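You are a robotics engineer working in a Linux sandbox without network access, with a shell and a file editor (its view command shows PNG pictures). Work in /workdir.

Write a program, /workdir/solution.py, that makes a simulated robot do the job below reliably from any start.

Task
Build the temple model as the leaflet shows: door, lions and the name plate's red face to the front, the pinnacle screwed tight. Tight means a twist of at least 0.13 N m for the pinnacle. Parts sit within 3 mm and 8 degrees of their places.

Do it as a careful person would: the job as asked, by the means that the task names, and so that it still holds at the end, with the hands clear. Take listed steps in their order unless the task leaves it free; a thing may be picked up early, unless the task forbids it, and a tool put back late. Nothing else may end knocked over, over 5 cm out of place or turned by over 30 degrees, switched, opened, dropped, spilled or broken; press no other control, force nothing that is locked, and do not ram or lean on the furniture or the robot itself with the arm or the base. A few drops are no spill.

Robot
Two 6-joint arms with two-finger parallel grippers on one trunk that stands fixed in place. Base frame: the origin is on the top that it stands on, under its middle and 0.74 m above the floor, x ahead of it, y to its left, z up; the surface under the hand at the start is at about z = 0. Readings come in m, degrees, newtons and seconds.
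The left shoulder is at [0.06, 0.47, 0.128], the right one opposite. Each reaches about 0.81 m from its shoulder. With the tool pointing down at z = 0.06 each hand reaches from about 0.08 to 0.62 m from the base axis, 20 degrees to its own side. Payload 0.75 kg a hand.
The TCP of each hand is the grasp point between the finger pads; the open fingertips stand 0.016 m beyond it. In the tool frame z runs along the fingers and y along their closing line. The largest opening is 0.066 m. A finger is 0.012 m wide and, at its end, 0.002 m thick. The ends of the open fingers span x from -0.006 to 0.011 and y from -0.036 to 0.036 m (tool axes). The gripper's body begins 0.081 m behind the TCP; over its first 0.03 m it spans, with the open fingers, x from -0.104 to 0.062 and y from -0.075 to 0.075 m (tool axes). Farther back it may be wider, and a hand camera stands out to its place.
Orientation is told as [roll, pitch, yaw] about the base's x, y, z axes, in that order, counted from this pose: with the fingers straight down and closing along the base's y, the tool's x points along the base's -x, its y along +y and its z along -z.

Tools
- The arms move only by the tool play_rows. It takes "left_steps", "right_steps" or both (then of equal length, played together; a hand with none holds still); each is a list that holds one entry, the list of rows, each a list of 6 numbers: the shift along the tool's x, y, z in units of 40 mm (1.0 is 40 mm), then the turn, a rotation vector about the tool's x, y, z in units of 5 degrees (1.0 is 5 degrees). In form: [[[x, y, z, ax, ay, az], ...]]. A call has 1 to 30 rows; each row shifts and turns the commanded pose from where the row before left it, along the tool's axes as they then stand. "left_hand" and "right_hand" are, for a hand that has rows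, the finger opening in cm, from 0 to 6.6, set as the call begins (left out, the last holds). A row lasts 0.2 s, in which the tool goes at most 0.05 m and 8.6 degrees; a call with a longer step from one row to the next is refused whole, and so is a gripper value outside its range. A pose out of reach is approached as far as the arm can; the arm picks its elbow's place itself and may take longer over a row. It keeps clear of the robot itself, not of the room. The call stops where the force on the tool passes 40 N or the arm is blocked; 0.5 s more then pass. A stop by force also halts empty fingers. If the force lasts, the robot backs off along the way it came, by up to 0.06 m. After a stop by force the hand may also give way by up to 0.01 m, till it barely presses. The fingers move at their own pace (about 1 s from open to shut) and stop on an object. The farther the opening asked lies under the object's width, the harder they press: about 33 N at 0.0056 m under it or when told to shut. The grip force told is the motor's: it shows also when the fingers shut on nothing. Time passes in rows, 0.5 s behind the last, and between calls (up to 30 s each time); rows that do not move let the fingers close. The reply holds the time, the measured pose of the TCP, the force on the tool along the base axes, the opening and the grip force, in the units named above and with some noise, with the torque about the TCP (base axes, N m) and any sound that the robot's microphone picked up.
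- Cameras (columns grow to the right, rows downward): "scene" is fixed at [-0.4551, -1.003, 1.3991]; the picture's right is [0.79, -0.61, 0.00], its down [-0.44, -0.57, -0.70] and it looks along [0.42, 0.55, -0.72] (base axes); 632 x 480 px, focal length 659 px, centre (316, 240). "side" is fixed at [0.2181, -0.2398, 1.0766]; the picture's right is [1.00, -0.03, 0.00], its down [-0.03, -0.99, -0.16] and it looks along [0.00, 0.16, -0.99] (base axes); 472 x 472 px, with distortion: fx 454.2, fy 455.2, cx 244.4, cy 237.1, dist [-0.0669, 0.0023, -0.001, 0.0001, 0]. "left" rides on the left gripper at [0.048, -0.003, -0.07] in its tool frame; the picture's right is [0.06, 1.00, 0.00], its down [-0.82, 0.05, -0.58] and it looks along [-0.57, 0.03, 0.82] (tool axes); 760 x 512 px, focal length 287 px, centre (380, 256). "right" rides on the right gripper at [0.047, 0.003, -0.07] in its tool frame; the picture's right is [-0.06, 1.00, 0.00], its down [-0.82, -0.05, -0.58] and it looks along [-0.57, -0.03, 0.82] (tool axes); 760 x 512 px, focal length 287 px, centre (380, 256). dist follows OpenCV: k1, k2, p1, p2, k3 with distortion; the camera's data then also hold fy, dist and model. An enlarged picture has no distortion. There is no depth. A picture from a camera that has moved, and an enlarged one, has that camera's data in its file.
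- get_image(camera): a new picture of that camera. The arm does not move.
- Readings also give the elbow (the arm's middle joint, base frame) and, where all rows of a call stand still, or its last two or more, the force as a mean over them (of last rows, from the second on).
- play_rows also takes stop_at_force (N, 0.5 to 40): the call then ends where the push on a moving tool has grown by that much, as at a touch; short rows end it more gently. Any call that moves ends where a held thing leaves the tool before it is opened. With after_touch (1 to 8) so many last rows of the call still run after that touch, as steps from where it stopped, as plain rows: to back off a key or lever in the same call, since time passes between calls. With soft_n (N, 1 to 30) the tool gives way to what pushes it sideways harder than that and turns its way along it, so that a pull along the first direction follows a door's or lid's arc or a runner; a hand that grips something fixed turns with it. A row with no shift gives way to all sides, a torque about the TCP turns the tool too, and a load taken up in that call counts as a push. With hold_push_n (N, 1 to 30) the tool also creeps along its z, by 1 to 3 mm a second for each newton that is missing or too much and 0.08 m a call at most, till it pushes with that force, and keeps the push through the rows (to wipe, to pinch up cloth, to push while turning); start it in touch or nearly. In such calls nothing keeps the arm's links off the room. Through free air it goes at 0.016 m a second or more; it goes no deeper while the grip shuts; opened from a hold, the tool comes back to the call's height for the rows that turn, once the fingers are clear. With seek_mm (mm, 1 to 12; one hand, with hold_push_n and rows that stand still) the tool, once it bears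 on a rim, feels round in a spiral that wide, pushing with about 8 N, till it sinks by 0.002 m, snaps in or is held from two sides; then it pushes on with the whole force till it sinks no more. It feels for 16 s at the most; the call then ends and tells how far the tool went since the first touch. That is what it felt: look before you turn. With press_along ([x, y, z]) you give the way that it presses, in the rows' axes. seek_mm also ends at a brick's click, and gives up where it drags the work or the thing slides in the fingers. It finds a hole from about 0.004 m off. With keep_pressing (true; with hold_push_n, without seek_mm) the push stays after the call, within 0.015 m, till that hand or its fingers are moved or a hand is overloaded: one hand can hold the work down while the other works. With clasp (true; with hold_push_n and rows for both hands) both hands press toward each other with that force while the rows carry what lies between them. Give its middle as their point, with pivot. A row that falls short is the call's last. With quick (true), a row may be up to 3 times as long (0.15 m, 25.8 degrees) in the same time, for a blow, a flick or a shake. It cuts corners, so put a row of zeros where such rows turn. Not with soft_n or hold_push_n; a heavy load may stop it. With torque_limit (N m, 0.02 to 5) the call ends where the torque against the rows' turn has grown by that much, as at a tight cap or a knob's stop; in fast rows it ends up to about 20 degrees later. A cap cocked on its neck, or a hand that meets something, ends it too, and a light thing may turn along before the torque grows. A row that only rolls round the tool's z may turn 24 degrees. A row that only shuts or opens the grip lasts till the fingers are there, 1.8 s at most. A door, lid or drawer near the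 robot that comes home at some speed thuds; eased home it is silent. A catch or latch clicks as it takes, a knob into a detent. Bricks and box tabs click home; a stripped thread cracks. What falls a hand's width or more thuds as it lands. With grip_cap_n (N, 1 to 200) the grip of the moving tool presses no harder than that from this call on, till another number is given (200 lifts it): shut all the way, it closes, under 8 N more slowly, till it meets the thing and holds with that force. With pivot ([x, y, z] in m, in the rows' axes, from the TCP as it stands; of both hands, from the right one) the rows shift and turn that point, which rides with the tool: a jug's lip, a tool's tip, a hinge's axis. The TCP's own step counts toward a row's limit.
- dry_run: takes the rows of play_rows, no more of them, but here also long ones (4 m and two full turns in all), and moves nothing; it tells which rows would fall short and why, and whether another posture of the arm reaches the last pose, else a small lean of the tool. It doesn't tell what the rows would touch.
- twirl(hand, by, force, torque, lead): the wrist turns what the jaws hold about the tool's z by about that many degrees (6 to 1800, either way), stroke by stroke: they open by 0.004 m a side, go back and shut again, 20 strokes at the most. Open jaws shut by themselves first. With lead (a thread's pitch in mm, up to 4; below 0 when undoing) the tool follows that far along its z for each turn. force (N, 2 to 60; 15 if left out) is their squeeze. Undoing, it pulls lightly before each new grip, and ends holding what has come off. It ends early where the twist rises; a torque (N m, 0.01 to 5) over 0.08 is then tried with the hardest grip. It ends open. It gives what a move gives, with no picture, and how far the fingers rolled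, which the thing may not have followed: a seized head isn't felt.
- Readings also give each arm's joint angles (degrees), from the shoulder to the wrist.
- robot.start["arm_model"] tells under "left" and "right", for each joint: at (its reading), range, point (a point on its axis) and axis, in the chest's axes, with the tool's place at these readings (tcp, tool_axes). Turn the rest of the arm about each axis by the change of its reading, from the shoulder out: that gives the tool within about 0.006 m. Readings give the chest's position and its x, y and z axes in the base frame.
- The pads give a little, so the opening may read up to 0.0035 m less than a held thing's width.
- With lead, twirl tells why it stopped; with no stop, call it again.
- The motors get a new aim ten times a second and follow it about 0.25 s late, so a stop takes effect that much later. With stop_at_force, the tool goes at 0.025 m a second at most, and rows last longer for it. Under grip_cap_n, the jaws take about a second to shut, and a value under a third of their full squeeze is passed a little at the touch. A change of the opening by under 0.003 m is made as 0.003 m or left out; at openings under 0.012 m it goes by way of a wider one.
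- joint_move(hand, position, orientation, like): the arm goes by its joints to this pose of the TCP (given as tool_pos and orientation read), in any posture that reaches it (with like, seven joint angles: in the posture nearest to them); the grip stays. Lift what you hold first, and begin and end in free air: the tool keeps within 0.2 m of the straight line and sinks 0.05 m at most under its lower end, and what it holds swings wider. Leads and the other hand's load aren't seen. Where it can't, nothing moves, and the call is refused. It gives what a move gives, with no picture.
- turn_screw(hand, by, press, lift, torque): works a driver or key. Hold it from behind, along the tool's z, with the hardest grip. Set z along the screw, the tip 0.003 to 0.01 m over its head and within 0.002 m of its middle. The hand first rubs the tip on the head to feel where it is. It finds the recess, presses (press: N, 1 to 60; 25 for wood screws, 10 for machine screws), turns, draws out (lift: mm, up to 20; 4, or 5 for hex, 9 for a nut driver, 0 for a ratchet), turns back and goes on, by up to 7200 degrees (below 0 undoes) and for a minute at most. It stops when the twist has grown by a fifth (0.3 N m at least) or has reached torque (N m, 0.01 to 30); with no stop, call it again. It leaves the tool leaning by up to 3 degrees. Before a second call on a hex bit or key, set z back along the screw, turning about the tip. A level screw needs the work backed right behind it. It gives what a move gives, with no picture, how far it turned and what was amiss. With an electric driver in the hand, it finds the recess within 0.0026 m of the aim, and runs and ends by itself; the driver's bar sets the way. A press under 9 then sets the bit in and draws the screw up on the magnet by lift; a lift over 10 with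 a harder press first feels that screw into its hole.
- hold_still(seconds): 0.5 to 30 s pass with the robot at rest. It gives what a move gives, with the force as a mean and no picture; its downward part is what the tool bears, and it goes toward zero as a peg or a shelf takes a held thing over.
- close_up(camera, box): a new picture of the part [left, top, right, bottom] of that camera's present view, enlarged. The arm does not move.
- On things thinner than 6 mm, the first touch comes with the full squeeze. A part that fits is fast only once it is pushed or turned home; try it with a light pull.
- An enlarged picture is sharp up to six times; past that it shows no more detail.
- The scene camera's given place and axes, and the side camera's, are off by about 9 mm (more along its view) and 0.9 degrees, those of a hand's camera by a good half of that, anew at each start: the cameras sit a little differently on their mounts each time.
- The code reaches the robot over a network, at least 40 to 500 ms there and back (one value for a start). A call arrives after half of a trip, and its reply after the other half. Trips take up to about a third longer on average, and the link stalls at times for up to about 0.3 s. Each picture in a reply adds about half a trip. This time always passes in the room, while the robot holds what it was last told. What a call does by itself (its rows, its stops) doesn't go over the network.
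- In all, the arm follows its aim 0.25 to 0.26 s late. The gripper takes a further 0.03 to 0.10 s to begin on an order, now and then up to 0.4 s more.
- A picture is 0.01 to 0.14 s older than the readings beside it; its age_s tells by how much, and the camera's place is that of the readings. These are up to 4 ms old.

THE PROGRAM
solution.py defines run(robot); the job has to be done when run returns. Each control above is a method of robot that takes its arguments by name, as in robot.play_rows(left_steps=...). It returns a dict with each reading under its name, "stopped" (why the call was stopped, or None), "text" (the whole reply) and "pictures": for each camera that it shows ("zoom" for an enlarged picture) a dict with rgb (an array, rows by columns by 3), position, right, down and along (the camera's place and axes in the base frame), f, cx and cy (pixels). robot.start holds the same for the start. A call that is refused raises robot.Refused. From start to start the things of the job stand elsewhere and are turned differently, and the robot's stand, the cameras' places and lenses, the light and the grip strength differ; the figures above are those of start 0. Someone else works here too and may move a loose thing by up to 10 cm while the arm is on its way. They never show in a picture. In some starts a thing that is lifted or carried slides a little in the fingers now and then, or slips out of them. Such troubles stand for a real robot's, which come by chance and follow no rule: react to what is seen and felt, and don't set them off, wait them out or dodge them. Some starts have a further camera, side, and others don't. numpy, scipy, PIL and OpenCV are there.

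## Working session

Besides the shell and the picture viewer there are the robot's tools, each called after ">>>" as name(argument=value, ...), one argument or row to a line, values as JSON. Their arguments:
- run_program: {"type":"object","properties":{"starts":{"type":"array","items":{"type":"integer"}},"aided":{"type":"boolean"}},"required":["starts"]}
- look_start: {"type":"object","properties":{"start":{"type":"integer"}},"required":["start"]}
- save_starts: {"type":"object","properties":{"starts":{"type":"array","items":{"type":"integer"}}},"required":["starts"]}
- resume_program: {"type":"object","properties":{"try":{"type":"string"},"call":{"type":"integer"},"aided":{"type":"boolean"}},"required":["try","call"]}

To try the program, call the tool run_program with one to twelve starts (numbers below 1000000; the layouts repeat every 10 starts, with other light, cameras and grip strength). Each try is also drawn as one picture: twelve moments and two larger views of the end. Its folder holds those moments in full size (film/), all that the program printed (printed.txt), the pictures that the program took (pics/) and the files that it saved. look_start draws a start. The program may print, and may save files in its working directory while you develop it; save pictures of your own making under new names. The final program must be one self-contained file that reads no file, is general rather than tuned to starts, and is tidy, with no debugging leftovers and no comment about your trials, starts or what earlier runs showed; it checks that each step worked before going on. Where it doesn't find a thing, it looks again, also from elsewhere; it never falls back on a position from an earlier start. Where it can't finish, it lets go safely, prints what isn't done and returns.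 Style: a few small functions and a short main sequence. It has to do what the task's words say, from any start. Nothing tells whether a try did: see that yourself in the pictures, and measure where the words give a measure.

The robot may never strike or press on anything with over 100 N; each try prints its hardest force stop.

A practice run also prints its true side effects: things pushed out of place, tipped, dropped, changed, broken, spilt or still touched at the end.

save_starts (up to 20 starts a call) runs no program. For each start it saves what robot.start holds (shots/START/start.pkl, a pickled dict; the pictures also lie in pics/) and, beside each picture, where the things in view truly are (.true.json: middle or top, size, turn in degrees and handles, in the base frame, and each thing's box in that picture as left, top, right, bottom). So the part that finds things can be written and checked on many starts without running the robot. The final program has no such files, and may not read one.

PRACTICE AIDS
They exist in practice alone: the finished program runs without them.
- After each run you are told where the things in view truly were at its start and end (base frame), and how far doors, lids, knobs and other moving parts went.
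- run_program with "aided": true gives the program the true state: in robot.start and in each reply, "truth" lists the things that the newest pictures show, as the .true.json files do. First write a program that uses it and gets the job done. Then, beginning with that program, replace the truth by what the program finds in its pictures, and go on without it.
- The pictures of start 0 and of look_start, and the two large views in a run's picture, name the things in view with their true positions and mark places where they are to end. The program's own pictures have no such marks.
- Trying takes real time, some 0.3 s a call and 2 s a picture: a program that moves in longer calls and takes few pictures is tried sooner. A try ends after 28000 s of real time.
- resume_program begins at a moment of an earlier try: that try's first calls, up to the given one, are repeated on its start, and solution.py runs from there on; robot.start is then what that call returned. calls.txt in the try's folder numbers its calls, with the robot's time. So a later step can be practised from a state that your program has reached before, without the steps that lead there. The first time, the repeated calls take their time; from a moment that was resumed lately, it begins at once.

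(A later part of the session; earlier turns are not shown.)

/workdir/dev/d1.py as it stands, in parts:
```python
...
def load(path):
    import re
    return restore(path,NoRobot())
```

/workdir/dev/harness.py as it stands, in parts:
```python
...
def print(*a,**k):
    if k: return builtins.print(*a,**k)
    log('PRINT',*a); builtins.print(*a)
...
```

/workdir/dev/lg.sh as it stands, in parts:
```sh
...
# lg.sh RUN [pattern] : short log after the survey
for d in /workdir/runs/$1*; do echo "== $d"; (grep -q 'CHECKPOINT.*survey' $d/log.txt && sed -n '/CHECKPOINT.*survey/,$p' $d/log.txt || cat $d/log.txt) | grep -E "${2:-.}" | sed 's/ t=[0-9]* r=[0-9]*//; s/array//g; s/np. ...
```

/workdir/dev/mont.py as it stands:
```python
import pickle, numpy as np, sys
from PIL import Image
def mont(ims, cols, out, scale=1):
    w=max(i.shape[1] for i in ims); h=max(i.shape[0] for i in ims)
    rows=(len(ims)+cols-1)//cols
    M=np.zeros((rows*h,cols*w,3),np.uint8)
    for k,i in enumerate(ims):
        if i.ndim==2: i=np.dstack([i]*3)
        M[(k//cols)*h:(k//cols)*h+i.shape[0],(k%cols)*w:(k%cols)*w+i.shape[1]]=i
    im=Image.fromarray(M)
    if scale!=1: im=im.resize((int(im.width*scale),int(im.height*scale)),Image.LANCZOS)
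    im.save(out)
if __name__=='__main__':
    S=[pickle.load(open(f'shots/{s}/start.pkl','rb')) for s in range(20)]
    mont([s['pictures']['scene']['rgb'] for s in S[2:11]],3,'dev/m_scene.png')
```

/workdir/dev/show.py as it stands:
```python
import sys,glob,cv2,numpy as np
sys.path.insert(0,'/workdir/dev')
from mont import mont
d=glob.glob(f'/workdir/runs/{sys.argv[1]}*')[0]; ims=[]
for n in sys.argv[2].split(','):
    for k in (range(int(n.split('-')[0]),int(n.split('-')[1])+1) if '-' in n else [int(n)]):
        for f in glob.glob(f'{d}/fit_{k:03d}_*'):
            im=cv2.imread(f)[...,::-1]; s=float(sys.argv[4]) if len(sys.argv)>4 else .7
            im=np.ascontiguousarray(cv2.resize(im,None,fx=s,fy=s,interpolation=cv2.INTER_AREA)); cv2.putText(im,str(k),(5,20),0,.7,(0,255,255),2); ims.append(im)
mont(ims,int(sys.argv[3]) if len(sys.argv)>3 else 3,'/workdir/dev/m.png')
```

```bash
cd /workdir/dev; for s in 81 83 85 86 88 93 96; do echo == $s; grep -E " wind " ../runs/030_start$s/log.txt | tail -1 | sed 's/ t=[0-9]* r=[0-9]*//; s/  */ /g; s/np.float64//' | cut -c1-220;  grep -c " wind " ../runs/030_start$s/log.txt; done; sed -n '/^\[663/,/^\[682/p' ../runs/030_start80/log.txt | cut -c1-250;  sed -n '/^\[687/,/^\[722/p' ../runs/030_start84/log.txt | cut -c1-250; sed -n '/CHECKPOINT.*step 13/,/^\[545/p' ../runs/030_start89/log.txt | cut -c1-200; sed -n '660,676p' ../runs/030_start80/calls.txt | cut -c1-200
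```

```text
== 81
[629] wind ((58.061594468304385), True) 0 [-0.01 0.04 0.03 0.05 0.05 0.04 0.03 0.03 0.03 0.02 0.1 0.22 0.25 0.28] [ 0.48 0.27 -0.16] []
10
== 83
[623] wind ((46.77234457920075), True) 0 [0.06 0.02 0.02 0.01 0.08 0.14 0.05 0.26 0.3 ] [0.16 0.1 0.53] []
10
== 85
[786] wind ((29.928173345685092), True) 8 [0.04 0.1 0.08 0.02 0.13 0.09 0.26 0.28 0.29] [0.9 0.18 2.64] []
12
== 86
[620] wind ((47.597602209873), True) 0 [0.03 0.07 0.04 0.03 0.06 0.08 0.09 0.25 0.31 0.29] [-0.81 0.93 -0.57] []
10
== 88
[604] wind ((48.04899939960316), True) 0 [0.01 0.07 0.04 0.02 0.02 0.05 0.02 0.02 0.06 0.19 0.18 0.25 0.33] [-0.33 0.23 -0.5 ] []
10
== 93
[628] wind ((-22.17696241132394), True) 0 [ 0.06 0.06 -0. 0.03 0.04 -0. 0.02 0.14 0.18 0.2 0.27 0.3 ] [-0.34 -0.48 0.1 ] []
10
== 96
[641] wind ((7.09990179444369), True) 0 [ 0.06 0.07 0.01 -0.01 0.04 0.07 0.06 0.13 0.2 0.1 0.21 0.27 0.35] [ 0.14 0.35 -0.49] []
10
[663 t=1138 r=1403]   grip 0 -> 22.700000000000003 32.8
[674 t=1157 r=1454] STOPPED play_rows stopped in row 4 (right hand): the held thing left the tool; the commanded pose is now the measured one
[676 t=1160 r=1459]   grip 46 -> 46.1 0.1
[679 t=1166 r=1461]   grip 46 -> 46.1 0.1
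[680 t=1169 r=1463] PRINT the turning was stopped
[681 t=1170 r=1463]   grip 46 -> 46.1 0.0
[683 t=1172 r=1464]   go right 2 [304. -67. 301.]
[684 t=1172 r=1465]   fit 157 measure pinnacle right m=0.73 [ 0.1  -0.67 -3.25  0.11 -0.4   0.04]
[684 t=1172 r=1465]   measure pinnacle [ 0.1  -0.67 -3.25  0.11 -0.4   0.04]
[692 t=1186 r=1472]   settle True 5 [-0.1  -0.33 -0.08  0.47  0.55 -0.38]
[693 t=1187 r=1474]   grip 0 -> 22.700000000000003 33.1
[698 t=1196 r=1496]  wind (np.float64(-18.974370775871563), True) 0 [0.   0.26 0.13 0.2  0.28 0.31] [ 0.2   0.9  -0.84] []
[699 t=1196 r=1497]   fit 158 measure small_roof right m=0.10 [ 0.19  0.14  0.28 -0.14  0.25 -0.81]
[699 t=1196 r=1497]   fit 159 measure small_roof right m=0.86 s=0.78 [ 0.41 -0.08  0.19 -0.62 -0.23  0.27]
[699 t=1196 r=1497]   measure small_roof [  0.41   2.13   0.19  -0.58  -0.33 -17.73]
[701 t=1198 r=1504]   fit 160 measure small_roof right m=0.81 [-0.2   0.69  1.6   0.11 -0.21  1.07]
[701 t=1198 r=1504]   measure small_roof [-0.2   0.69  1.6   0.11 -0.21  1.07]
[703 t=1200 r=1508]   fit 161 measure small_roof right m=0.28 [ 0.89  0.49 -0.05  1.35 -0.09 -0.69]
[703 t=1200 r=1508]   fit 162 measure small_roof right m=0.79 s=0.72 [ 0.54  0.06 -0.34 -0.22 -0.58 -0.04]
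[703 t=1200 r=1508]   measure small_roof [ 0.54  2.27 -0.34 -0.23 -0.57  2.96]
[705 t=1202 r=1515]   grip 46 -> 46.1 0.1
[708 t=1208 r=1520]   grip 46 -> 46.1 0.0
[710 t=1210 r=1522]   fit 163 measure pinnacle right m=0.75 [ 0.64 -0.02  0.74 -0.1  -0.05  0.01]
[710 t=1210 r=1522]   measure pinnacle [ 0.64 -0.02  0.74 -0.1  -0.05  0.01]
[710 t=1210 r=1522]   is_at True [0.63 0.01 0.74] [-0.05  0.1 ] 
[710 t=1210 r=1522] SEAT pinnacle True []
[710 t=1210 r=1522] DONE
[711 t=1211 r=1523]   grip 33 -> 32.800000000000004 0.0
[712 t=1216 r=1525]   go right 1 [ 298. -537.  258.]
[687 t=1192 r=1408]   grip 0 -> 22.4 24.0
[697 t=1209 r=1454]   grip 46 -> 45.900000000000006 0.1
[700 t=1214 r=1457]   grip 46 -> 45.900000000000006 0.0
[701 t=1216 r=1459] PRINT the fingers don't hold the pinnacle
[702 t=1217 r=1459]   grip 46 -> 45.900000000000006 0.1
[703 t=1218 r=1460]   go right 1 [ 352. -167.  304.]
[704 t=1218 r=1461]   fit 180 measure pinnacle right m=0.84 [-0.54  0.62 -3.05 -0.11 -0.26 -0.01]
[704 t=1218 r=1461]   measure pinnacle [-0.54  0.62 -3.05 -0.11 -0.26 -0.01]
[708 t=1228 r=1466]   settle True 1 [ 0.38  0.04 -0.08 -0.1   0.12 -0.19]
[709 t=1229 r=1468]   grip 0 -> 22.1 23.7
[714 t=1237 r=1486] STOPPED play_rows stopped in row 4 (right hand): the held thing left the tool; the commanded pose is now the measured one
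[716 t=1240 r=1492]   grip 46 -> 45.900000000000006 0.0
[719 t=1245 r=1495]   grip 46 -> 45.900000000000006 0.0
[720 t=1247 r=1496] PRINT the turning was stopped
[721 t=1248 r=1496]   grip 46 -> 45.900000000000006 0.1
[723 t=1251 r=1498]   go right 2 [ 353. -165.  301.]
[724 t=1251 r=1498]   fit 181 measure pinnacle right m=0.83 [ 0.42  0.27 -2.95 -0.1  -0.1  -0.05]
[724 t=1251 r=1498]   measure pinnacle [ 0.42  0.27 -2.95 -0.1  -0.1  -0.05]
[737 t=1271 r=1508]   settle False 10 [-0.27 -0.64 -0.19  1.17  0.69 -0.09]
[738 t=1272 r=1510]   grip 0 -> 22.8 23.8
[741 t=1277 r=1522]  wind (np.float64(-25.704768918151554), True) 0 [0.   0.08 0.31 0.28] [-0.14  0.85 -0.63] []
[742 t=1277 r=1523]   fit 182 measure small_roof right m=0.22 [-0.03  0.18 -0.2  -0.83 -0.11  0.39]
[742 t=1277 r=1523]   fit 183 measure small_roof right m=0.69 s=0.81 [ 0.94 -0.95  1.33  0.78 -0.52 -0.77]
[742 t=1277 r=1523]   measure small_roof [ -1.27   1.26   1.33   0.84  -0.42 -15.77]
[744 t=1279 r=1528]   fit 184 measure small_roof right m=0.74 [-0.42  0.89  1.15 -0.03 -0.8  -1.67]
[744 t=1279 r=1528]   measure small_roof [-0.42  0.89  1.15 -0.03 -0.8  -1.67]
[746 t=1280 r=1533]   fit 185 measure small_roof right m=0.76 [-0.08  1.35 -0.42 -0.81 -0.3   1.34]
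[746 t=1280 r=1533]   measure small_roof [-0.08  1.35 -0.42 -0.81 -0.3   1.34]
[748 t=1284 r=1539]   grip 46 -> 46.5 0.1
[751 t=1289 r=1541]   grip 46 -> 46.5 0.0
[753 t=1291 r=1543]   fit 186 measure pinnacle right m=0.81 [-0.27  0.72  1.42 -0.37  0.27  0.02]
[753 t=1291 r=1543]   measure pinnacle [-0.27  0.72  1.42 -0.37  0.27  0.02]
[753 t=1291 r=1543]   is_at True [-0.17  0.85  1.42] [-0.42 -0.18] 
[753 t=1291 r=1543] SEAT pinnacle True []
[753 t=1291 r=1543] DONE
[754 t=1292 r=1543]   grip 33 -> 33.0 0.0
[755 t=1297 r=1546]   go right 1 [ 302. -540.  262.]
[507 t=998 r=1051] CHECKPOINT 507 step 13 pinnacle
[508 t=1000 r=1052]   grip 46 -> 46.199999999999996 0.1
[509 t=1002 r=1053]   go right 1 [347. -66. 305.]
[510 t=1002 r=1054]   fit 165 measure pinnacle right m=0.80 [-0.55 -0.38  0.65 -0.39  0.05  0.1 ]
[510 t=1002 r=1054]   measure pinnacle [-0.55 -0.38  0.65 -0.39  0.05  0.1 ]
[516 t=1015 r=1060]   settle False 3 [ 1.25  1.36 -2.12 -1.37  0.28 -0.45]
[517 t=1016 r=1062]   grip 0 -> 22.8 32.8
[523 t=1029 r=1089]  wind (np.float64(62.6891044498879), False) 8 [0.   0.04 0.07 0.02 0.04 0.04 0.06] [-2.68  0.5  -0.76] []
[524 t=1030 r=1091]   grip 36 -> 35.7 0.2
[528 t=1040 r=1096]   settle False 3 [ 0.65  1.16  4.85 -0.58 -0.24 -0.15]
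[529 t=1041 r=1098]   grip 0 -> 23.7 32.9
[530 t=1043 r=1101]   grip 46 -> 45.6 0.0
[533 t=1049 r=1104]   grip 46 -> 45.6 0.1
[534 t=1052 r=1106] PRINT the fingers don't hold the pinnacle
[535 t=1053 r=1106]   grip 46 -> 45.6 0.0
[536 t=1054 r=1107]   go right 1 [348. -66. 302.]
[537 t=1054 r=1108]   fit 166 measure pinnacle right m=0.84 [-0.67 -0.18  0.22 -0.25  0.09 -0.08]
[537 t=1054 r=1108]   measure pinnacle [-0.67 -0.18  0.22 -0.25  0.09 -0.08]
[550 t=1077 r=1120]   settle False 10 [ 0.42  0.37 -6.43 -2.35  0.99  0.84]
[551 t=1078 r=1121]   grip 0 -> 21.6 33.3
[558 t=1092 r=1152]  wind (np.float64(68.54120491278411), False) 8 [0.   0.08 0.04 0.06 0.08 0.06 0.08 0.09] [-1.36  0.18  5.08] []
[559 t=1093 r=1155]   grip 36 -> 36.3 0.1
[570 t=1113 r=1164]   settle False 10 [ 0.05  0.07 -1.74 -1.64  0.88  0.98]
[571 t=1114 r=1166]   grip 0 -> 21.3 32.6
[579 t=1130 r=1201]  wind (np.float64(72.49203327785811), False) 8 [0.   0.08 0.04 0.06 0.08 0.06 0.08 0.09 0.05 0.06 0.02 0.1  0.09 0.09 0.09 0.06] [-1.08 -0.15  0.49] []
[580 t=1131 r=1203]   grip 36 -> 36.3 0.0
[591 t=1151 r=1215]   settle False 10 [ 1.86  0.8  -1.89 -1.05  0.81  1.12]
[592 t=1152 r=1217]   grip 0 -> 21.6 32.9
[599 t=1165 r=1248]  wind (np.float64(73.8732025186525), False) 8 [0.06 0.08 0.09 0.05 0.06 0.02 0.1  0.09 0.09 0.09 0.06 0.05 0.   0.02 0.07 0.04 0.1  0.05] [-1.57  0.63  0.99] []
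[600 t=1167 r=1251]   grip 36 -> 36.3 0.1
[611 t=1186 r=1261]   settle False 10 [-0.34  0.09 -2.21 -1.52  1.36  1.23]
[612 t=1188 r=1263]   grip 0 -> 21.6 32.9
[620 t=1204 r=1300]  wind (np.float64(68.30030878973054), False) 8 [0.09 0.09 0.09 0.06 0.05 0.   0.02 0.07 0.04 0.1  0.05 0.06 0.1  0.08 0.09 0.1  0.07 0.09 0.1 ] [-0.92  0.02  1.95] []
[621 t=1205 r=1303]   grip 36 -> 36.3 0.0
[632 t=1224 r=1313]   settle False 10 [ 1.3   1.36 -5.41 -1.36  1.    1.15]
[633 t=1226 r=1315]   grip 0 -> 21.9 32.8
[641 t=1241 r=1355]  wind (np.float64(71.5850111930835), False) 8 [0.04 0.1  0.05 0.06 0.1  0.08 0.09 0.1  0.07 0.09 0.1  0.11 0.05 0.07 0.07 0.05 0.05 0.09 0.1 ] [-1.67 -0.23  3.42] []
[642 t=1243 r=1358]   grip 36 -> 35.7 0.0
[653 t=1263 r=1368]   settle False 10 [-0.25 -0.48 -2.69 -1.43  1.4   1.21]
[654 t=1264 r=1370]   grip 0 -> 22.5 32.8
[662 t=1280 r=1409]  wind (np.float64(79.22541844177357), False) 8 [0.07 0.09 0.1  0.11 0.05 0.07 0.07 0.05 0.05 0.09 0.1  0.06 0.06 0.07 0.07 0.09 0.06 0.03 0.04] [-1.23 -0.26  1.05] []
[663 t=1281 r=1412]   grip 36 -> 36.3 0.1
[670 t=1296 r=1420]   settle True 6 [-0.22 -0.01 -0.23 -0.57  0.72  0.75]
[671 t=1297 r=1423]   grip 0 -> 21.6 33.1
[678 t=1310 r=1460]  wind (np.float64(68.45504337832682), False) 8 [0.06 0.07 0.07 0.09 0.06 0.03 0.04 0.06 0.05 0.04 0.07 0.06 0.08 0.05] [-2.06  0.95 -0.17] []
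[679 t=1312 r=1463]   grip 36 -> 36.3 0.0
[689 t=1330 r=1472]   settle True 9 [ 0.55 -0.11  0.35 -0.63  0.37  0.51]
[690 t=1331 r=1474]   grip 0 -> 21.3 33.4
[697 t=1345 r=1508]  wind (np.float64(66.43311341520274), False) 8 [0.06 0.03 0.04 0.06 0.05 0.04 0.07 0.06 0.08 0.05 0.06 0.02 0.04 0.11 0.07 0.07 0.05] [-1.18  0.73 -0.66] []
[698 t=1346 r=1513]   grip 36 -> 36.3 0.0
[700 t=1353 r=1516]   settle True 1 [-0.03  0.55 -0.78  0.03  0.16 -0.09]
[701 t=1354 r=1518]   grip 0 -> 22.5 32.7
[708 t=1368 r=1553]  wind (np.float64(68.76685015513155), False) 8 [0.07 0.05 0.03 0.05 0.04 0.06 0.07 0.08 0.08] [-1.53  0.66  0.42] []
[709 t=1370 r=1556]   grip 36 -> 35.4 0.0
[714 t=1381 r=1562]   settle True 4 [ 0.26  0.55 -0.18 -0.82  0.3   0.12]
[715 t=1382 r=1564]   grip 0 -> 22.8 33.1
[722 t=1396 r=1596]  wind (np.float64(64.49989954192391), False) 8 [0.04 0.06 0.07 0.08 0.08 0.05 0.07 0.06 0.08 0.05 0.04 0.13] [-0.98  1.23 -0.36] []
[723 t=1398 r=1599]   grip 36 -> 35.7 0.1
[734 t=1417 r=1608]   settle False 10 [-0.34 -0.55  3.45 -0.63  0.37  0.73]
[735 t=1418 r=1611]   grip 0 -> 22.2 32.7
[743 t=1434 r=1647]  wind (np.float64(21.944376481492395), True) 8 [0.06 0.07 0.08 0.08 0.05 0.07 0.06 0.08 0.05 0.04 0.13 0.02 0.19 0.25 0.24 0.12 0.11 0.5  0.42] [-3.34 -0.19 -0.35] []
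[744 t=1434 r=1648]   fit 167 measure small_roof right m=0.17 [-0.12 -0.11 -0.28  1.12  0.32  0.31]
[744 t=1434 r=1648]   fit 168 measure small_roof right m=0.89 s=0.61 [ 0.26  0.33  1.62  0.14 -0.99  0.31]
[744 t=1434 r=1648]   measure small_roof [ -1.95   0.33   1.62   0.3   -0.96 -17.69]
[746 t=1436 r=1654]   fit 169 measure small_roof right m=0.60 [-0.41 -0.12  3.08 -1.71 -0.53 -1.63]
[746 t=1436 r=1654]   fit 170 measure small_roof right m=0.83 s=0.62 [-0.91 -0.    5.13  0.38 -0.5   1.08]
[746 t=1436 r=1654]   measure small_roof [-0.91 -0.    5.13  0.39 -0.49 -1.92]
[748 t=1438 r=1661]   fit 171 measure small_roof right m=0.63 [ 0.4   1.53 -2.07  1.86 -0.91  0.75]
[748 t=1438 r=1661]   fit 172 measure small_roof right m=0.70 s=0.60 [ 0.5  -1.28  1.89 -1.44 -1.17 -2.17]
[748 t=1438 r=1661]   measure small_roof [ 0.5   0.93  1.89 -1.47 -1.13  0.83]
[749 t=1441 r=1664]   grip 46 -> 45.6 0.0
[752 t=1445 r=1666]   grip 46 -> 45.6 0.0
[754 t=1448 r=1668]   fit 173 measure pinnacle right m=0.84 [-0.04  0.48  0.95 -0.17  0.1  -0.02]
[754 t=1448 r=1668]   measure pinnacle [-0.04  0.48  0.95 -0.17  0.1  -0.02]
[754 t=1448 r=1668]   is_at True [-0.01  0.54  0.95] [ 0.2 -0. ] 
[754 t=1448 r=1668] SEAT pinnacle True []
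[754 t=1448 r=1668] DONE
[755 t=1453 r=1671]   go right 1 [ 296. -541.  266.]
660 1134.3 s play_rows
661 1135.5 s play_rows
662 1136.7 s play_rows
663 1138.1 s play_rows
664 1139.7 s play_rows
665 1141.3 s play_rows
666 1143.2 s play_rows
667 1145.0 s play_rows
668 1146.6 s play_rows
669 1148.4 s play_rows
670 1150.2 s play_rows
671 1151.6 s play_rows
672 1153.8 s play_rows
673 1155.7 s play_rows
674 1157.3 s play_rows
675 1158.9 s hold_still
676 1160.3 s play_rows
```

```bash
cd /workdir/dev; export OMP_NUM_THREADS=1 OPENBLAS_NUM_THREADS=1; cat > t4.py <<'E'
import pickle,sys,numpy as np
np.set_printoptions(precision=2,suppress=True,linewidth=170)
DEG=np.pi/180
f=open(f'/workdir/runs/{sys.argv[1]}/plays.pkl','rb')
while 1:
    try: r=pickle.load(f)
    except EOFError: break
    if int(sys.argv[2])<=r['n']<=int(sys.argv[3]):
        print(r['n'],r['who'],'q0',r['q0']/DEG,'pulse',(r['aims'][-2 if len(r['aims'])>1 else 0]-r['q0'])/DEG,'rest',(r['aims'][-1]-r['q0'])[1:3]/DEG,'dq',(r['q']-r['q0'])/DEG)
E
python t4.py 030_start89 538 551; python t4.py 030_start89 621 633
```

```text
538 follow q0 [54.5  19.86 49.99 -1.64 93.92 -0.69] pulse [ -0.09   1.52   9.22   0.09 -10.5   -0.58] rest [0.29 8.29] dq [ -0.04   1.53   9.64  -0.23 -10.49  -0.  ]
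539 follow q0 [54.46 21.4  59.64 -1.86 83.44 -0.69] pulse [ -0.07   9.47 -19.43   0.5   17.42  -0.65] rest [  8.27 -18.48] dq [  0.     8.59 -16.75   0.22  16.17  -0.21]
540 follow q0 [54.47 29.98 42.89 -1.64 99.61 -0.9 ] pulse [ -3.09   7.2  -13.69   7.91  10.13 -61.35] rest [  5.91 -12.7 ] dq [ -3.01   6.38 -10.43   7.4    8.34 -60.99]
541 settle q0 [ 51.46  36.37  32.45   5.76 107.95 -61.89] pulse [-0.02 -1.29 -2.81  0.72  0.94  0.11] rest [-0.75 -1.74] dq [ 0.02 -0.84  1.61  0.05 -1.05  0.07]
542 settle q0 [ 51.49  35.53  34.06   5.81 106.9  -61.82] pulse [-0.02 -1.28 -3.02  0.35  0.24  0.25] rest [-0.75 -1.87] dq [ 0.01 -0.03  0.24  0.08 -0.48  0.02]
543 settle q0 [ 51.5   35.49  34.31   5.89 106.42 -61.8 ] pulse [-0.02 -1.28 -3.34  0.35  1.79  0.35] rest [-0.75 -2.12] dq [-0.03 -0.32  0.8   0.11 -0.46  0.16]
544 settle q0 [ 51.47  35.17  35.11   6.   105.96 -61.64] pulse [-0.02 -1.28 -3.71 -0.03  1.95  0.38] rest [-0.74 -2.41] dq [ 0.01 -0.35  0.57 -0.18 -0.52  0.33]
545 settle q0 [ 51.48  34.82  35.68   5.82 105.44 -61.31] pulse [-0.02 -1.28 -3.79  0.35  2.12  0.28] rest [-0.74 -2.42] dq [ 0.01 -0.34  0.34 -0.02 -0.24  0.1 ]
546 settle q0 [ 51.49  34.48  36.03   5.8  105.2  -61.21] pulse [-0.02 -1.27 -3.63  0.35  1.21  0.33] rest [-0.74 -2.18] dq [-0.01 -0.79  0.56  0.18 -0.52 -0.13]
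547 settle q0 [ 51.47  33.69  36.59   5.98 104.68 -61.34] pulse [-0.02  0.93 -2.   -0.04  1.21  0.51] rest [-0.4 -2. ] dq [-0.04  0.54  0.05 -0.01  0.06  0.19]
548 settle q0 [ 51.44  34.23  36.63   5.97 104.75 -61.15] pulse [-0.02 -1.29 -3.95  0.33  2.12  0.44] rest [-0.77 -2.43] dq [-0.1  -0.23 -0.49  0.12  0.29  0.31]
549 settle q0 [ 51.34  34.    36.15   6.09 105.04 -60.84] pulse [-0.02 -1.29  0.01  0.33  0.03  0.27] rest [-0.77 -1.5 ] dq [ 0.   -0.07  1.36  0.13 -0.58 -0.01]
550 settle q0 [ 51.34  33.92  37.5    6.22 104.46 -60.84] pulse [-0.02 -1.29 -4.22  0.33  1.21  0.31] rest [-0.77 -2.78] dq [-0.02 -0.75 -0.64  0.02 -0.3   0.05]
551 grip q0 [ 51.31  33.17  36.86   6.24 104.15 -60.79] pulse [ 0.01 -0.02 -2.14  0.32  1.52 -0.37] rest [-0.02 -2.14] dq [ 0.04  0.04 -0.05 -0.07  0.29 -0.08]
621 grip q0 [ 57.49  38.22  28.51  -9.56 110.7   67.76] pulse [ 0.12  1.29 -3.16 -0.28  1.93 -0.3 ] rest [ 1.29 -3.16] dq [ 0.   -0.03 -0.49  0.    0.43  0.02]
622 follow q0 [ 57.49  38.19  28.02  -9.56 111.13  67.78] pulse [  -6.12   -0.6     0.57   15.8    -0.94 -129.53] rest [-2.09  1.87] dq [  -5.85   -2.03    5.09   15.17   -3.43 -129.08]
623 settle q0 [ 51.64  36.16  33.11   5.62 107.7  -61.3 ] pulse [-0.05 -1.14 -3.74 -0.01  1.18 -0.02] rest [-0.52 -2.36] dq [-0.   -0.99  0.78 -0.13 -0.66  0.18]
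624 settle q0 [ 51.64  35.17  33.9    5.48 107.04 -61.12] pulse [-0.05 -1.14  0.06  0.33 -0.38 -0.  ] rest [-0.51 -1.39] dq [ 0.01 -0.33  2.45 -0.07 -1.71  0.19]
625 settle q0 [ 51.64  34.85  36.35   5.42 105.34 -60.93] pulse [-0.05 -1.14 -4.68  0.33  2.47 -0.04] rest [-0.51 -3.31] dq [-0.02 -0.61  0.03  0.03 -0.22 -0.05]
626 settle q0 [ 51.63  34.23  36.38   5.45 105.12 -60.98] pulse [-0.05 -1.13 -3.76  0.33  0.35  0.1 ] rest [-0.51 -2.31] dq [-0.   -0.12 -0.17  0.13 -0.34 -0.03]
627 settle q0 [ 51.63  34.11  36.22   5.58 104.78 -61.01] pulse [-0.05 -1.13 -0.48 -0.03  1.35  0.22] rest [-0.51 -1.94] dq [ 0.   -0.12  1.17 -0.01  0.04  0.29]
628 settle q0 [ 51.63  33.99  37.39   5.57 104.82 -60.72] pulse [-0.05 -1.13 -4.34 -0.09  0.36  0.11] rest [-0.5  -2.96] dq [-0.01 -0.5   0.06 -0.18 -0.72 -0.01]
629 settle q0 [ 51.62  33.49  37.44   5.39 104.1  -60.73] pulse [-0.05 -1.13 -2.24  0.31  0.53  0.22] rest [-0.5  -2.24] dq [-0.03 -0.02  0.09  0.06 -0.14  0.28]
630 settle q0 [ 51.59  33.47  37.53   5.45 103.96 -60.45] pulse [-0.05 -1.13 -2.24  0.31  0.59  0.08] rest [-0.5  -2.24] dq [ 0.01 -0.11 -0.14 -0.    0.25  0.14]
631 settle q0 [ 51.6   33.36  37.39   5.44 104.21 -60.31] pulse [-0.05  1.8  -4.67  0.31  2.66 -0.33] rest [ 0.23 -3.21] dq [-0.02  0.91 -0.51  0.04  0.5  -0.06]
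632 settle q0 [ 51.58  34.26  36.88   5.49 104.71 -60.37] pulse [-0.05 -1.15 -4.6   0.31  2.4  -0.33] rest [-0.53 -3.08] dq [ 0.02 -0.6  -0.79  0.08  0.45  0.08]
633 grip q0 [ 51.59  33.66  36.09   5.57 105.16 -60.29] pulse [-0.07  0.07 -2.29  0.23  1.19 -0.41] rest [ 0.07 -2.29] dq [-0.   -0.06  0.4  -0.03 -0.57  0.06]
```

```bash
cd /workdir/dev; for s in 85 89; do sed -n '/CHECKPOINT.*step 9/,/CHECKPOINT.*step 13/p' ../runs/030_start$s/log.txt | grep -E "PLAN|enter|settle F|SLID|PRINT|SEAT|MOVED|INSPECT|LOOKED|measure (None|lotus)" | sed 's/ t=[0-9]* r=[0-9]*//; s/  */ /g; s/array//g' | cut -c1-130; done
```

```text
[361] PLAN top storey [245. 249. 0.] left lean 25 (25, ([359., -47., 171.])) rock 0 [ 0. 0. 32.] True
[377] MOVED middle roof [358.21 -50.74 147.42] -89.63958405042524
[385] enter [ 0.65 -0.1 -2.79] F [11.5, -14.7, 10.5]
[399] settle False 10 [-0.08 0.49 0.69 0.22 -0.42 -0.09]
[401] enter [ 0.09 0.26 -2.68] F [2.8, -1.8, 2.2]
[415] settle False 10 [-0.1 -1.45 -0.31 0.22 -0.43 -0.08]
[417] enter [ 0.71 1.89 -2.69] F [11.3, -14.7, 11.2]
[425] enter [ 0.09 -0.36 -0.58] F [3.3, -4.9, -1.6]
[439] settle False 10 [-0.06 -0.03 2.34 0.95 0.3 -0.21]
[441] enter [-0.13 1.05 -2.73] F [10.9, -15.9, 9.5]
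[455] settle False 10 [ 0.04 0.03 2.88 0.73 0.04 -0.28]
[457] enter [ 0.12 0.88 -3.48] F [9.7, -13.3, 11.1]
[471] settle False 10 [ 0.12 -0.33 2.59 0.83 -0.1 -0.01]
[473] enter [-0.03 2.44 -9.11] F [13.8, -19.6, 6.0]
[478] SEAT top storey True []
[478] PLAN small roof [ 139. -241. -0.] right lean 10 (10, ([359., -47., 193.])) rock 0 [ 0. 0. 23.] True
[505] enter [ -0.52 -0.24 -15.84] F [14.1, 16.5, 6.6]
[510] SEAT small roof True []
[510] PLAN lotus ring [ 445. -437. 0.] right lean 10 (10, ([359., -47., 218.])) rock 0 [0. 0. 7.] True
[516] fit 149 measure lotus_ring right m=0.01 [ 0.13 -0.18 0.01 0.01 0.01 -0. ]
[516] fit 150 measure lotus_ring right m=0.01 s=0.01 [ 0.12 0.11 -0.03 -0. 0.01 0. ]
[516] measure lotus_ring None
[520] INSPECT 151 lotus ring False m=0.00 [ 484.6 -417.8 19.5] -20 108 truth []
[520] PRINT the lotus ring is not where it was
[540] INSPECT 154 lotus ring True m=0.69 [ 410.8 -526.9 2.6] 98 0 truth []
[540] LOOKED_FOR lotus ring [ 445. -437. 4.] found [ 411. -527. 0.] 98 0 truth []
[540] PLAN lotus ring [ 411. -527. 0.] right lean 10 (10, ([359., -47., 218.])) rock 0 [0. 0. 7.] True
[545] fit 156 measure lotus_ring right m=0.66 [-0.15 -0.01 -0.59 0.27 -0.08 -0.01]
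[545] measure lotus_ring [-0.15 -0.01 -0.59 0.27 -0.08 -0.01]
[553] MOVED small roof [358.43 -45.64 194.74] -179.223724933659
[563] enter [0.62 0.2 0.46] F [8.1, 12.5, 9.6]
[570] enter [0.42 0.34 0.3 ] F [11.1, 15.0, 11.4]
[578] enter [0.08 0.48 0.16] F [5.9, 9.0, 3.6]
[588] enter [ 0.15 -0.03 0.29] F [10.4, 15.2, 10.8]
[591] MOVED small roof [358.22 -48.78 194.26] -179.05302511761877
[596] enter [-0.14 0.62 -7.39] F [11.9, 17.4, 6.9]
[601] fit 179 measure lotus_ring right m=0.55 [ 0.64 0.58 0.69 0.04 0.01 -0.02]
[601] fit 180 measure lotus_ring right m=0.55 s=0.71 [ 0.64 -0.59 0.7 0.06 -0. -0.03]
[601] measure lotus_ring [ 0.64 0.61 0.7 0.06 -0. -0.03]
[601] SEAT lotus ring True []
[601] PLAN pinnacle [ 145. -371. 0.] right lean 35 (35, ([359., -48., 230.])) rock 0 [0. 0. 9.] True
[618] enter [ 0.88 0.4 -4.9 ] F [4.8, 12.0, 3.7]
[623] SEAT pinnacle True []
[338] PLAN top storey [139. 159. -0.] right lean 25 (25, ([362., -46., 171.])) rock 0 [ 0. 0. 32.] True
[359] enter [ 1.33 1. -2.39] F [-2.0, -2.7, 10.6]
[368] enter [ 2.1 0.62 -3.19] F [-1.5, 0.0, 12.2]
[376] enter [ 0.43 0.24 -11.65] F [0.8, 4.0, 10.3]
[381] SEAT top storey True []
[381] PLAN small roof [ 342. -418. -0.] right lean 10 (10, ([362., -46., 193.])) rock 0 [ 0. 0. 23.] True
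[401] enter [-0.12 -0.89 -7.49] F [14.7, 18.1, 8.3]
[406] SEAT small roof True []
[406] PLAN lotus ring [ 125. -336. 0.] right lean 17 (17, ([362., -46., 218.])) rock 0 [0. 0. 8.] True
[412] fit 136 measure lotus_ring right m=0.01 [ 0.37 0.28 -0.04 -0.01 0.01 -0. ]
[412] fit 137 measure lotus_ring right m=0.02 s=0.08 [-0.06 0.56 0.04 -0.03 0. 0.02]
[412] measure lotus_ring None
[416] INSPECT 138 lotus ring True m=0.77 [ 100.7 -289.2 3.8] -9 0 truth []
[416] PLAN lotus ring [ 101. -289. 0.] right lean 10 (10, ([362., -46., 218.])) rock 0 [0. 0. 7.] True
[421] fit 140 measure lotus_ring right m=0.68 [ 0.02 0.01 0.42 -0.1 -0.15 -0.07]
[421] measure lotus_ring [ 0.02 0.01 0.42 -0.1 -0.15 -0.07]
[438] settle False 3 [0.21 1.05 4.5 0.69 0.11 0.12]
[439] enter [-1.51 -3.74 -8.39] F [12.1, 19.1, 9.0]
[444] fit 146 measure lotus_ring right m=0.69 [-0.58 -1.16 0.59 0.13 -0.01 -0.06]
[444] measure lotus_ring [-0.58 -1.16 0.59 0.13 -0.01 -0.06]
[444] SEAT lotus ring True []
[444] PLAN pinnacle [ 238. -362. 15.] right lean 0 (0, ([ 262., -215., 15.])) rock 0 [0. 0. 8.] False
[459] PLAN pinnacle [ 263. -215. 15.] right lean 48 (42, ([ 306., -220., 4.])) rock 0 [0. 0. 9.] False
[476] PLAN pinnacle [ 311. -221. 0.] right lean 17 (17, ([362., -46., 230.])) rock 0 [-3. 0. 8.] True
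[501] settle False 10 [ 0.56 0.86 -1.16 -1.67 1.13 -0.17]
[502] enter [-1.56 -1.36 -5.17] F [10.7, 14.6, 6.5]
[507] SEAT pinnacle True []
```

```bash
cd /workdir/dev; sed -n '/CHECKPOINT.*step 5/,/^\[258/p' ../runs/030_start87/log.txt | sed 's/ t=[0-9]* r=[0-9]*//; s/  */ /g; s/array//g' | cut -c1-130; sed -n '/^\[42[0-9]/,/^\[448/p' ../runs/030_start82/log.txt | grep -v " go " | sed 's/ t=[0-9]* r=[0-9]*//; s/  */ /g; s/array//g' | cut -c1-150; ls ../runs/030_start87/film; ls ../runs/030_start87/ck* ../runs/030_start82/ck* | tr '\n' ' '
```

```text
[238] CHECKPOINT 238 step 5 name plate
[238] front ground storey [ 0. 0. -0.3 0. ]
[239] go left 1 [613. 267. 118.]
[240] front ground storey [ 0. -0.24 -0.3 0. ]
[241] go left 1 [602. 176. 125.]
[242] front ground storey [ 0. -0.24 -0.3 0. ]
[242] front ground storey [ 0. -0.24 -0.3 0. ]
[243] go left 1 [576. 154. 125.]
[244] front ground storey [ 0. -0.24 -0.3 0. ]
[245] go left 1 [581. 160. 124.]
[246] front ground storey [ 0. -0.24 -0.3 0. ]
[246] PRINT the front of the ground storey can't be made out
[247] grip 33 -> 33.5 0.0
[248] go left 1 [307. -13. 179.]
[249] fit 85 measure base left m=0.77 [ 0.04 0.06 -0.25 0.06 0.02 -0.01]
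[249] measure base [ 0.04 0.06 -0.25 0.06 0.02 -0.01]
[249] CHECKPOINT 249 recovered
[249] front ground storey [ 0. -0.24 -0.3 0. ]
[250] go left 1 [573. 163. 131.]
[251] front ground storey [ 0. -0.24 -0.3 0. ]
[252] go left 1 [559. 133. 130.]
[253] front ground storey [ 0. -0.24 -0.3 0. ]
[253] front ground storey [ 0. -0.24 -0.3 0. ]
[254] go left 1 [572. 172. 144.]
[255] front ground storey [ 0. -0.24 -0.3 0. ]
[256] go left 1 [572. 159. 109.]
[257] front ground storey [ 0. -0.24 -0.3 0. ]
[257] PRINT the front of the ground storey can't be made out
[258] go left 1 [303. -7. 156.]
[421] grip 0 -> 23.8 23.0
[422] fit 147 look_at_load lotus_ring right m=0.75 s=0.91 [-0.24 -0.11 0.01 0.03 -0.1 -0.01]
[422] fit 148 look_at_load lotus_ring right m=0.70 [-0.03 -0.15 0.3 0.37 1.95 0.02]
[422] LOAD lotus ring [-0.24 -0.11 0.01 0.03 -0.1 -0.01]
[424] STOPPED play_rows stopped in row 7 (right hand): the held thing left the tool; the commanded pose is now the measured one
[425] PRINT the lotus ring slipped out of the fingers
[426] grip 33 -> 33.0 0.1
[427] grip 33 -> 33.0 0.0
[430] fit 149 measure base right m=0.72 [ 0.76 0.17 0.08 -0.03 -0.04 -0.28]
[430] measure base [ 0.76 0.17 0.08 -0.03 -0.04 -0.28]
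[442] hunt look_for lotus ring 8 1.47 [ 92. -258.7 3.8] -84 3
[446] hunt inspect lotus ring 2 1.18 [ 91.8 -258.5 3. ] -62 176
[446] INSPECT 150 lotus ring True m=0.64 [ 92. -258.4 2.8] -87 178 truth []
[446] LOOKED_FOR lotus ring [ 130. -223. 122.] found [ 92. -258. 7.] -87 178 truth []
[446] CHECKPOINT 446 recovered
[446] PRINT the lotus ring can't be taken where it is
[448] fit 151 measure base right m=0.73 [ 0.51 0.26 -0.22 -0. 0.02 -0.24]
00_0s.png
01_22s.png
02_56s.png
03_82s.png
04_105s.png
05_139s.png
06_226s.png
07_285s.png
08_355s.png
09_445s.png
10_583s.png
11_707s.png
../runs/030_start82/ck_119.pkl ../runs/030_start82/ck_138.pkl ../runs/030_start82/ck_157.pkl ../runs/030_start82/ck_196.pkl ../runs/030_start82/ck_256.pkl ../runs/030_start82/ck_281.pkl ../runs/030_start82/ck_303.pkl ../runs/030_start82/ck_342.pkl ../runs/030_start82/ck_365.pkl ../runs/030_start82/ck_386.pkl ../runs/030_start82/ck_414.pkl ../runs/030_start82/ck_446.pkl ../runs/030_start82/ck_448.pkl ../runs/030_start82/ck_450.pkl ../runs/030_start82/ck_452.pkl ../runs/030_start82/ck_454.pkl ../runs/030_start82/ck_456.pkl ../runs/030_start82/ck_458.pkl ../runs/030_start82/ck_460.pkl ../runs/030_start82/ck_77.pkl ../runs/030_start82/ck_99.pkl ../runs/030_start87/ck_119.pkl ../runs/030_start87/ck_145.pkl ../runs/030_start87/ck_166.pkl ../runs/030_start87/ck_185.pkl ../runs/030_start87/ck_238.pkl ../runs/030_start87/ck_249.pkl ../runs/030_start87/ck_259.pkl ../runs/030_start87/ck_269.pkl ../runs/030_start87/ck_280.pkl ../runs/030_start87/ck_291.pkl ../runs/030_start87/ck_301.pkl ../runs/030_start87/ck_311.pkl ../runs/030_start87/ck_321.pkl ../runs/030_start87/ck_75.pkl ../runs/030_start87/ck_97.pkl 
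```

View /workdir/runs/030_start87/film.png

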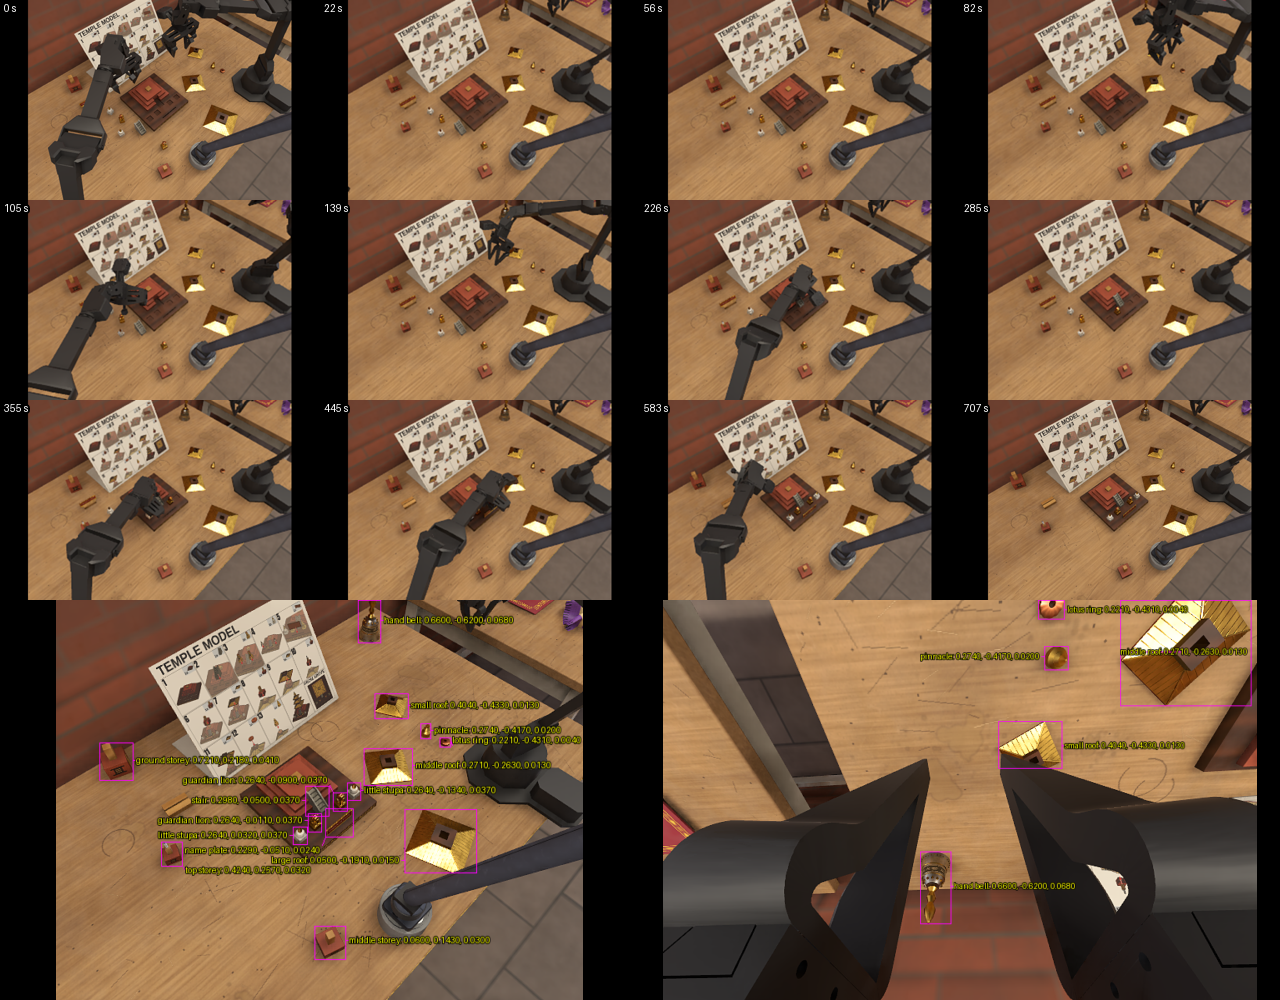

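```bash
cd /workdir/dev; python show.py 030_start82 147,150 3 0.55; cp m.png m2.png; python show.py 030_start89 138,146 3 0.55; python -c "
import cv2,numpy as np
a=cv2.imread('m2.png');b=cv2.imread('m.png');cv2.imwrite('m.png',np.vstack([a,b]))"; grep -h "lotus" ../runs/028*/log.txt | grep -E "LOOKED_FOR" | cut -c1-220; grep -o '"name": "lotus ring[^}]*}' -r ../shots/0/pics/*.true.json | head -2
```

```text
[834 t=1537 r=1459] LOOKED_FOR lotus ring [ 322. -416.  107.] found [ 295. -471.    0.] -51 0 truth [('lotus', [0.301, -0.471, 0.004], 98.0, 0)]
[965 t=1749 r=1714] LOOKED_FOR lotus ring [363. -50. 259.] found [ 447. -100.  -13.] 114 86 truth [('lotus', [0.301, -0.436, 0.012], 100.0, 90)]
../shots/0/pics/000_left.true.json:"name": "lotus ring", "centre": [0.442, -0.16, 0.004], "size": [0.025, 0.024, 0.008], "yaw": 136.0, "tilt": 0, "foot_top_z": [0.0, 0.008], "box": [68, 179, 103, 204]}
../shots/0/pics/000_right.true.json:"name": "lotus ring", "centre": [0.442, -0.16, 0.004], "size": [0.025, 0.024, 0.008], "yaw": 136.0, "tilt": 0, "foot_top_z": [0.0, 0.008], "box": [354, 226, 376, 248]}
```

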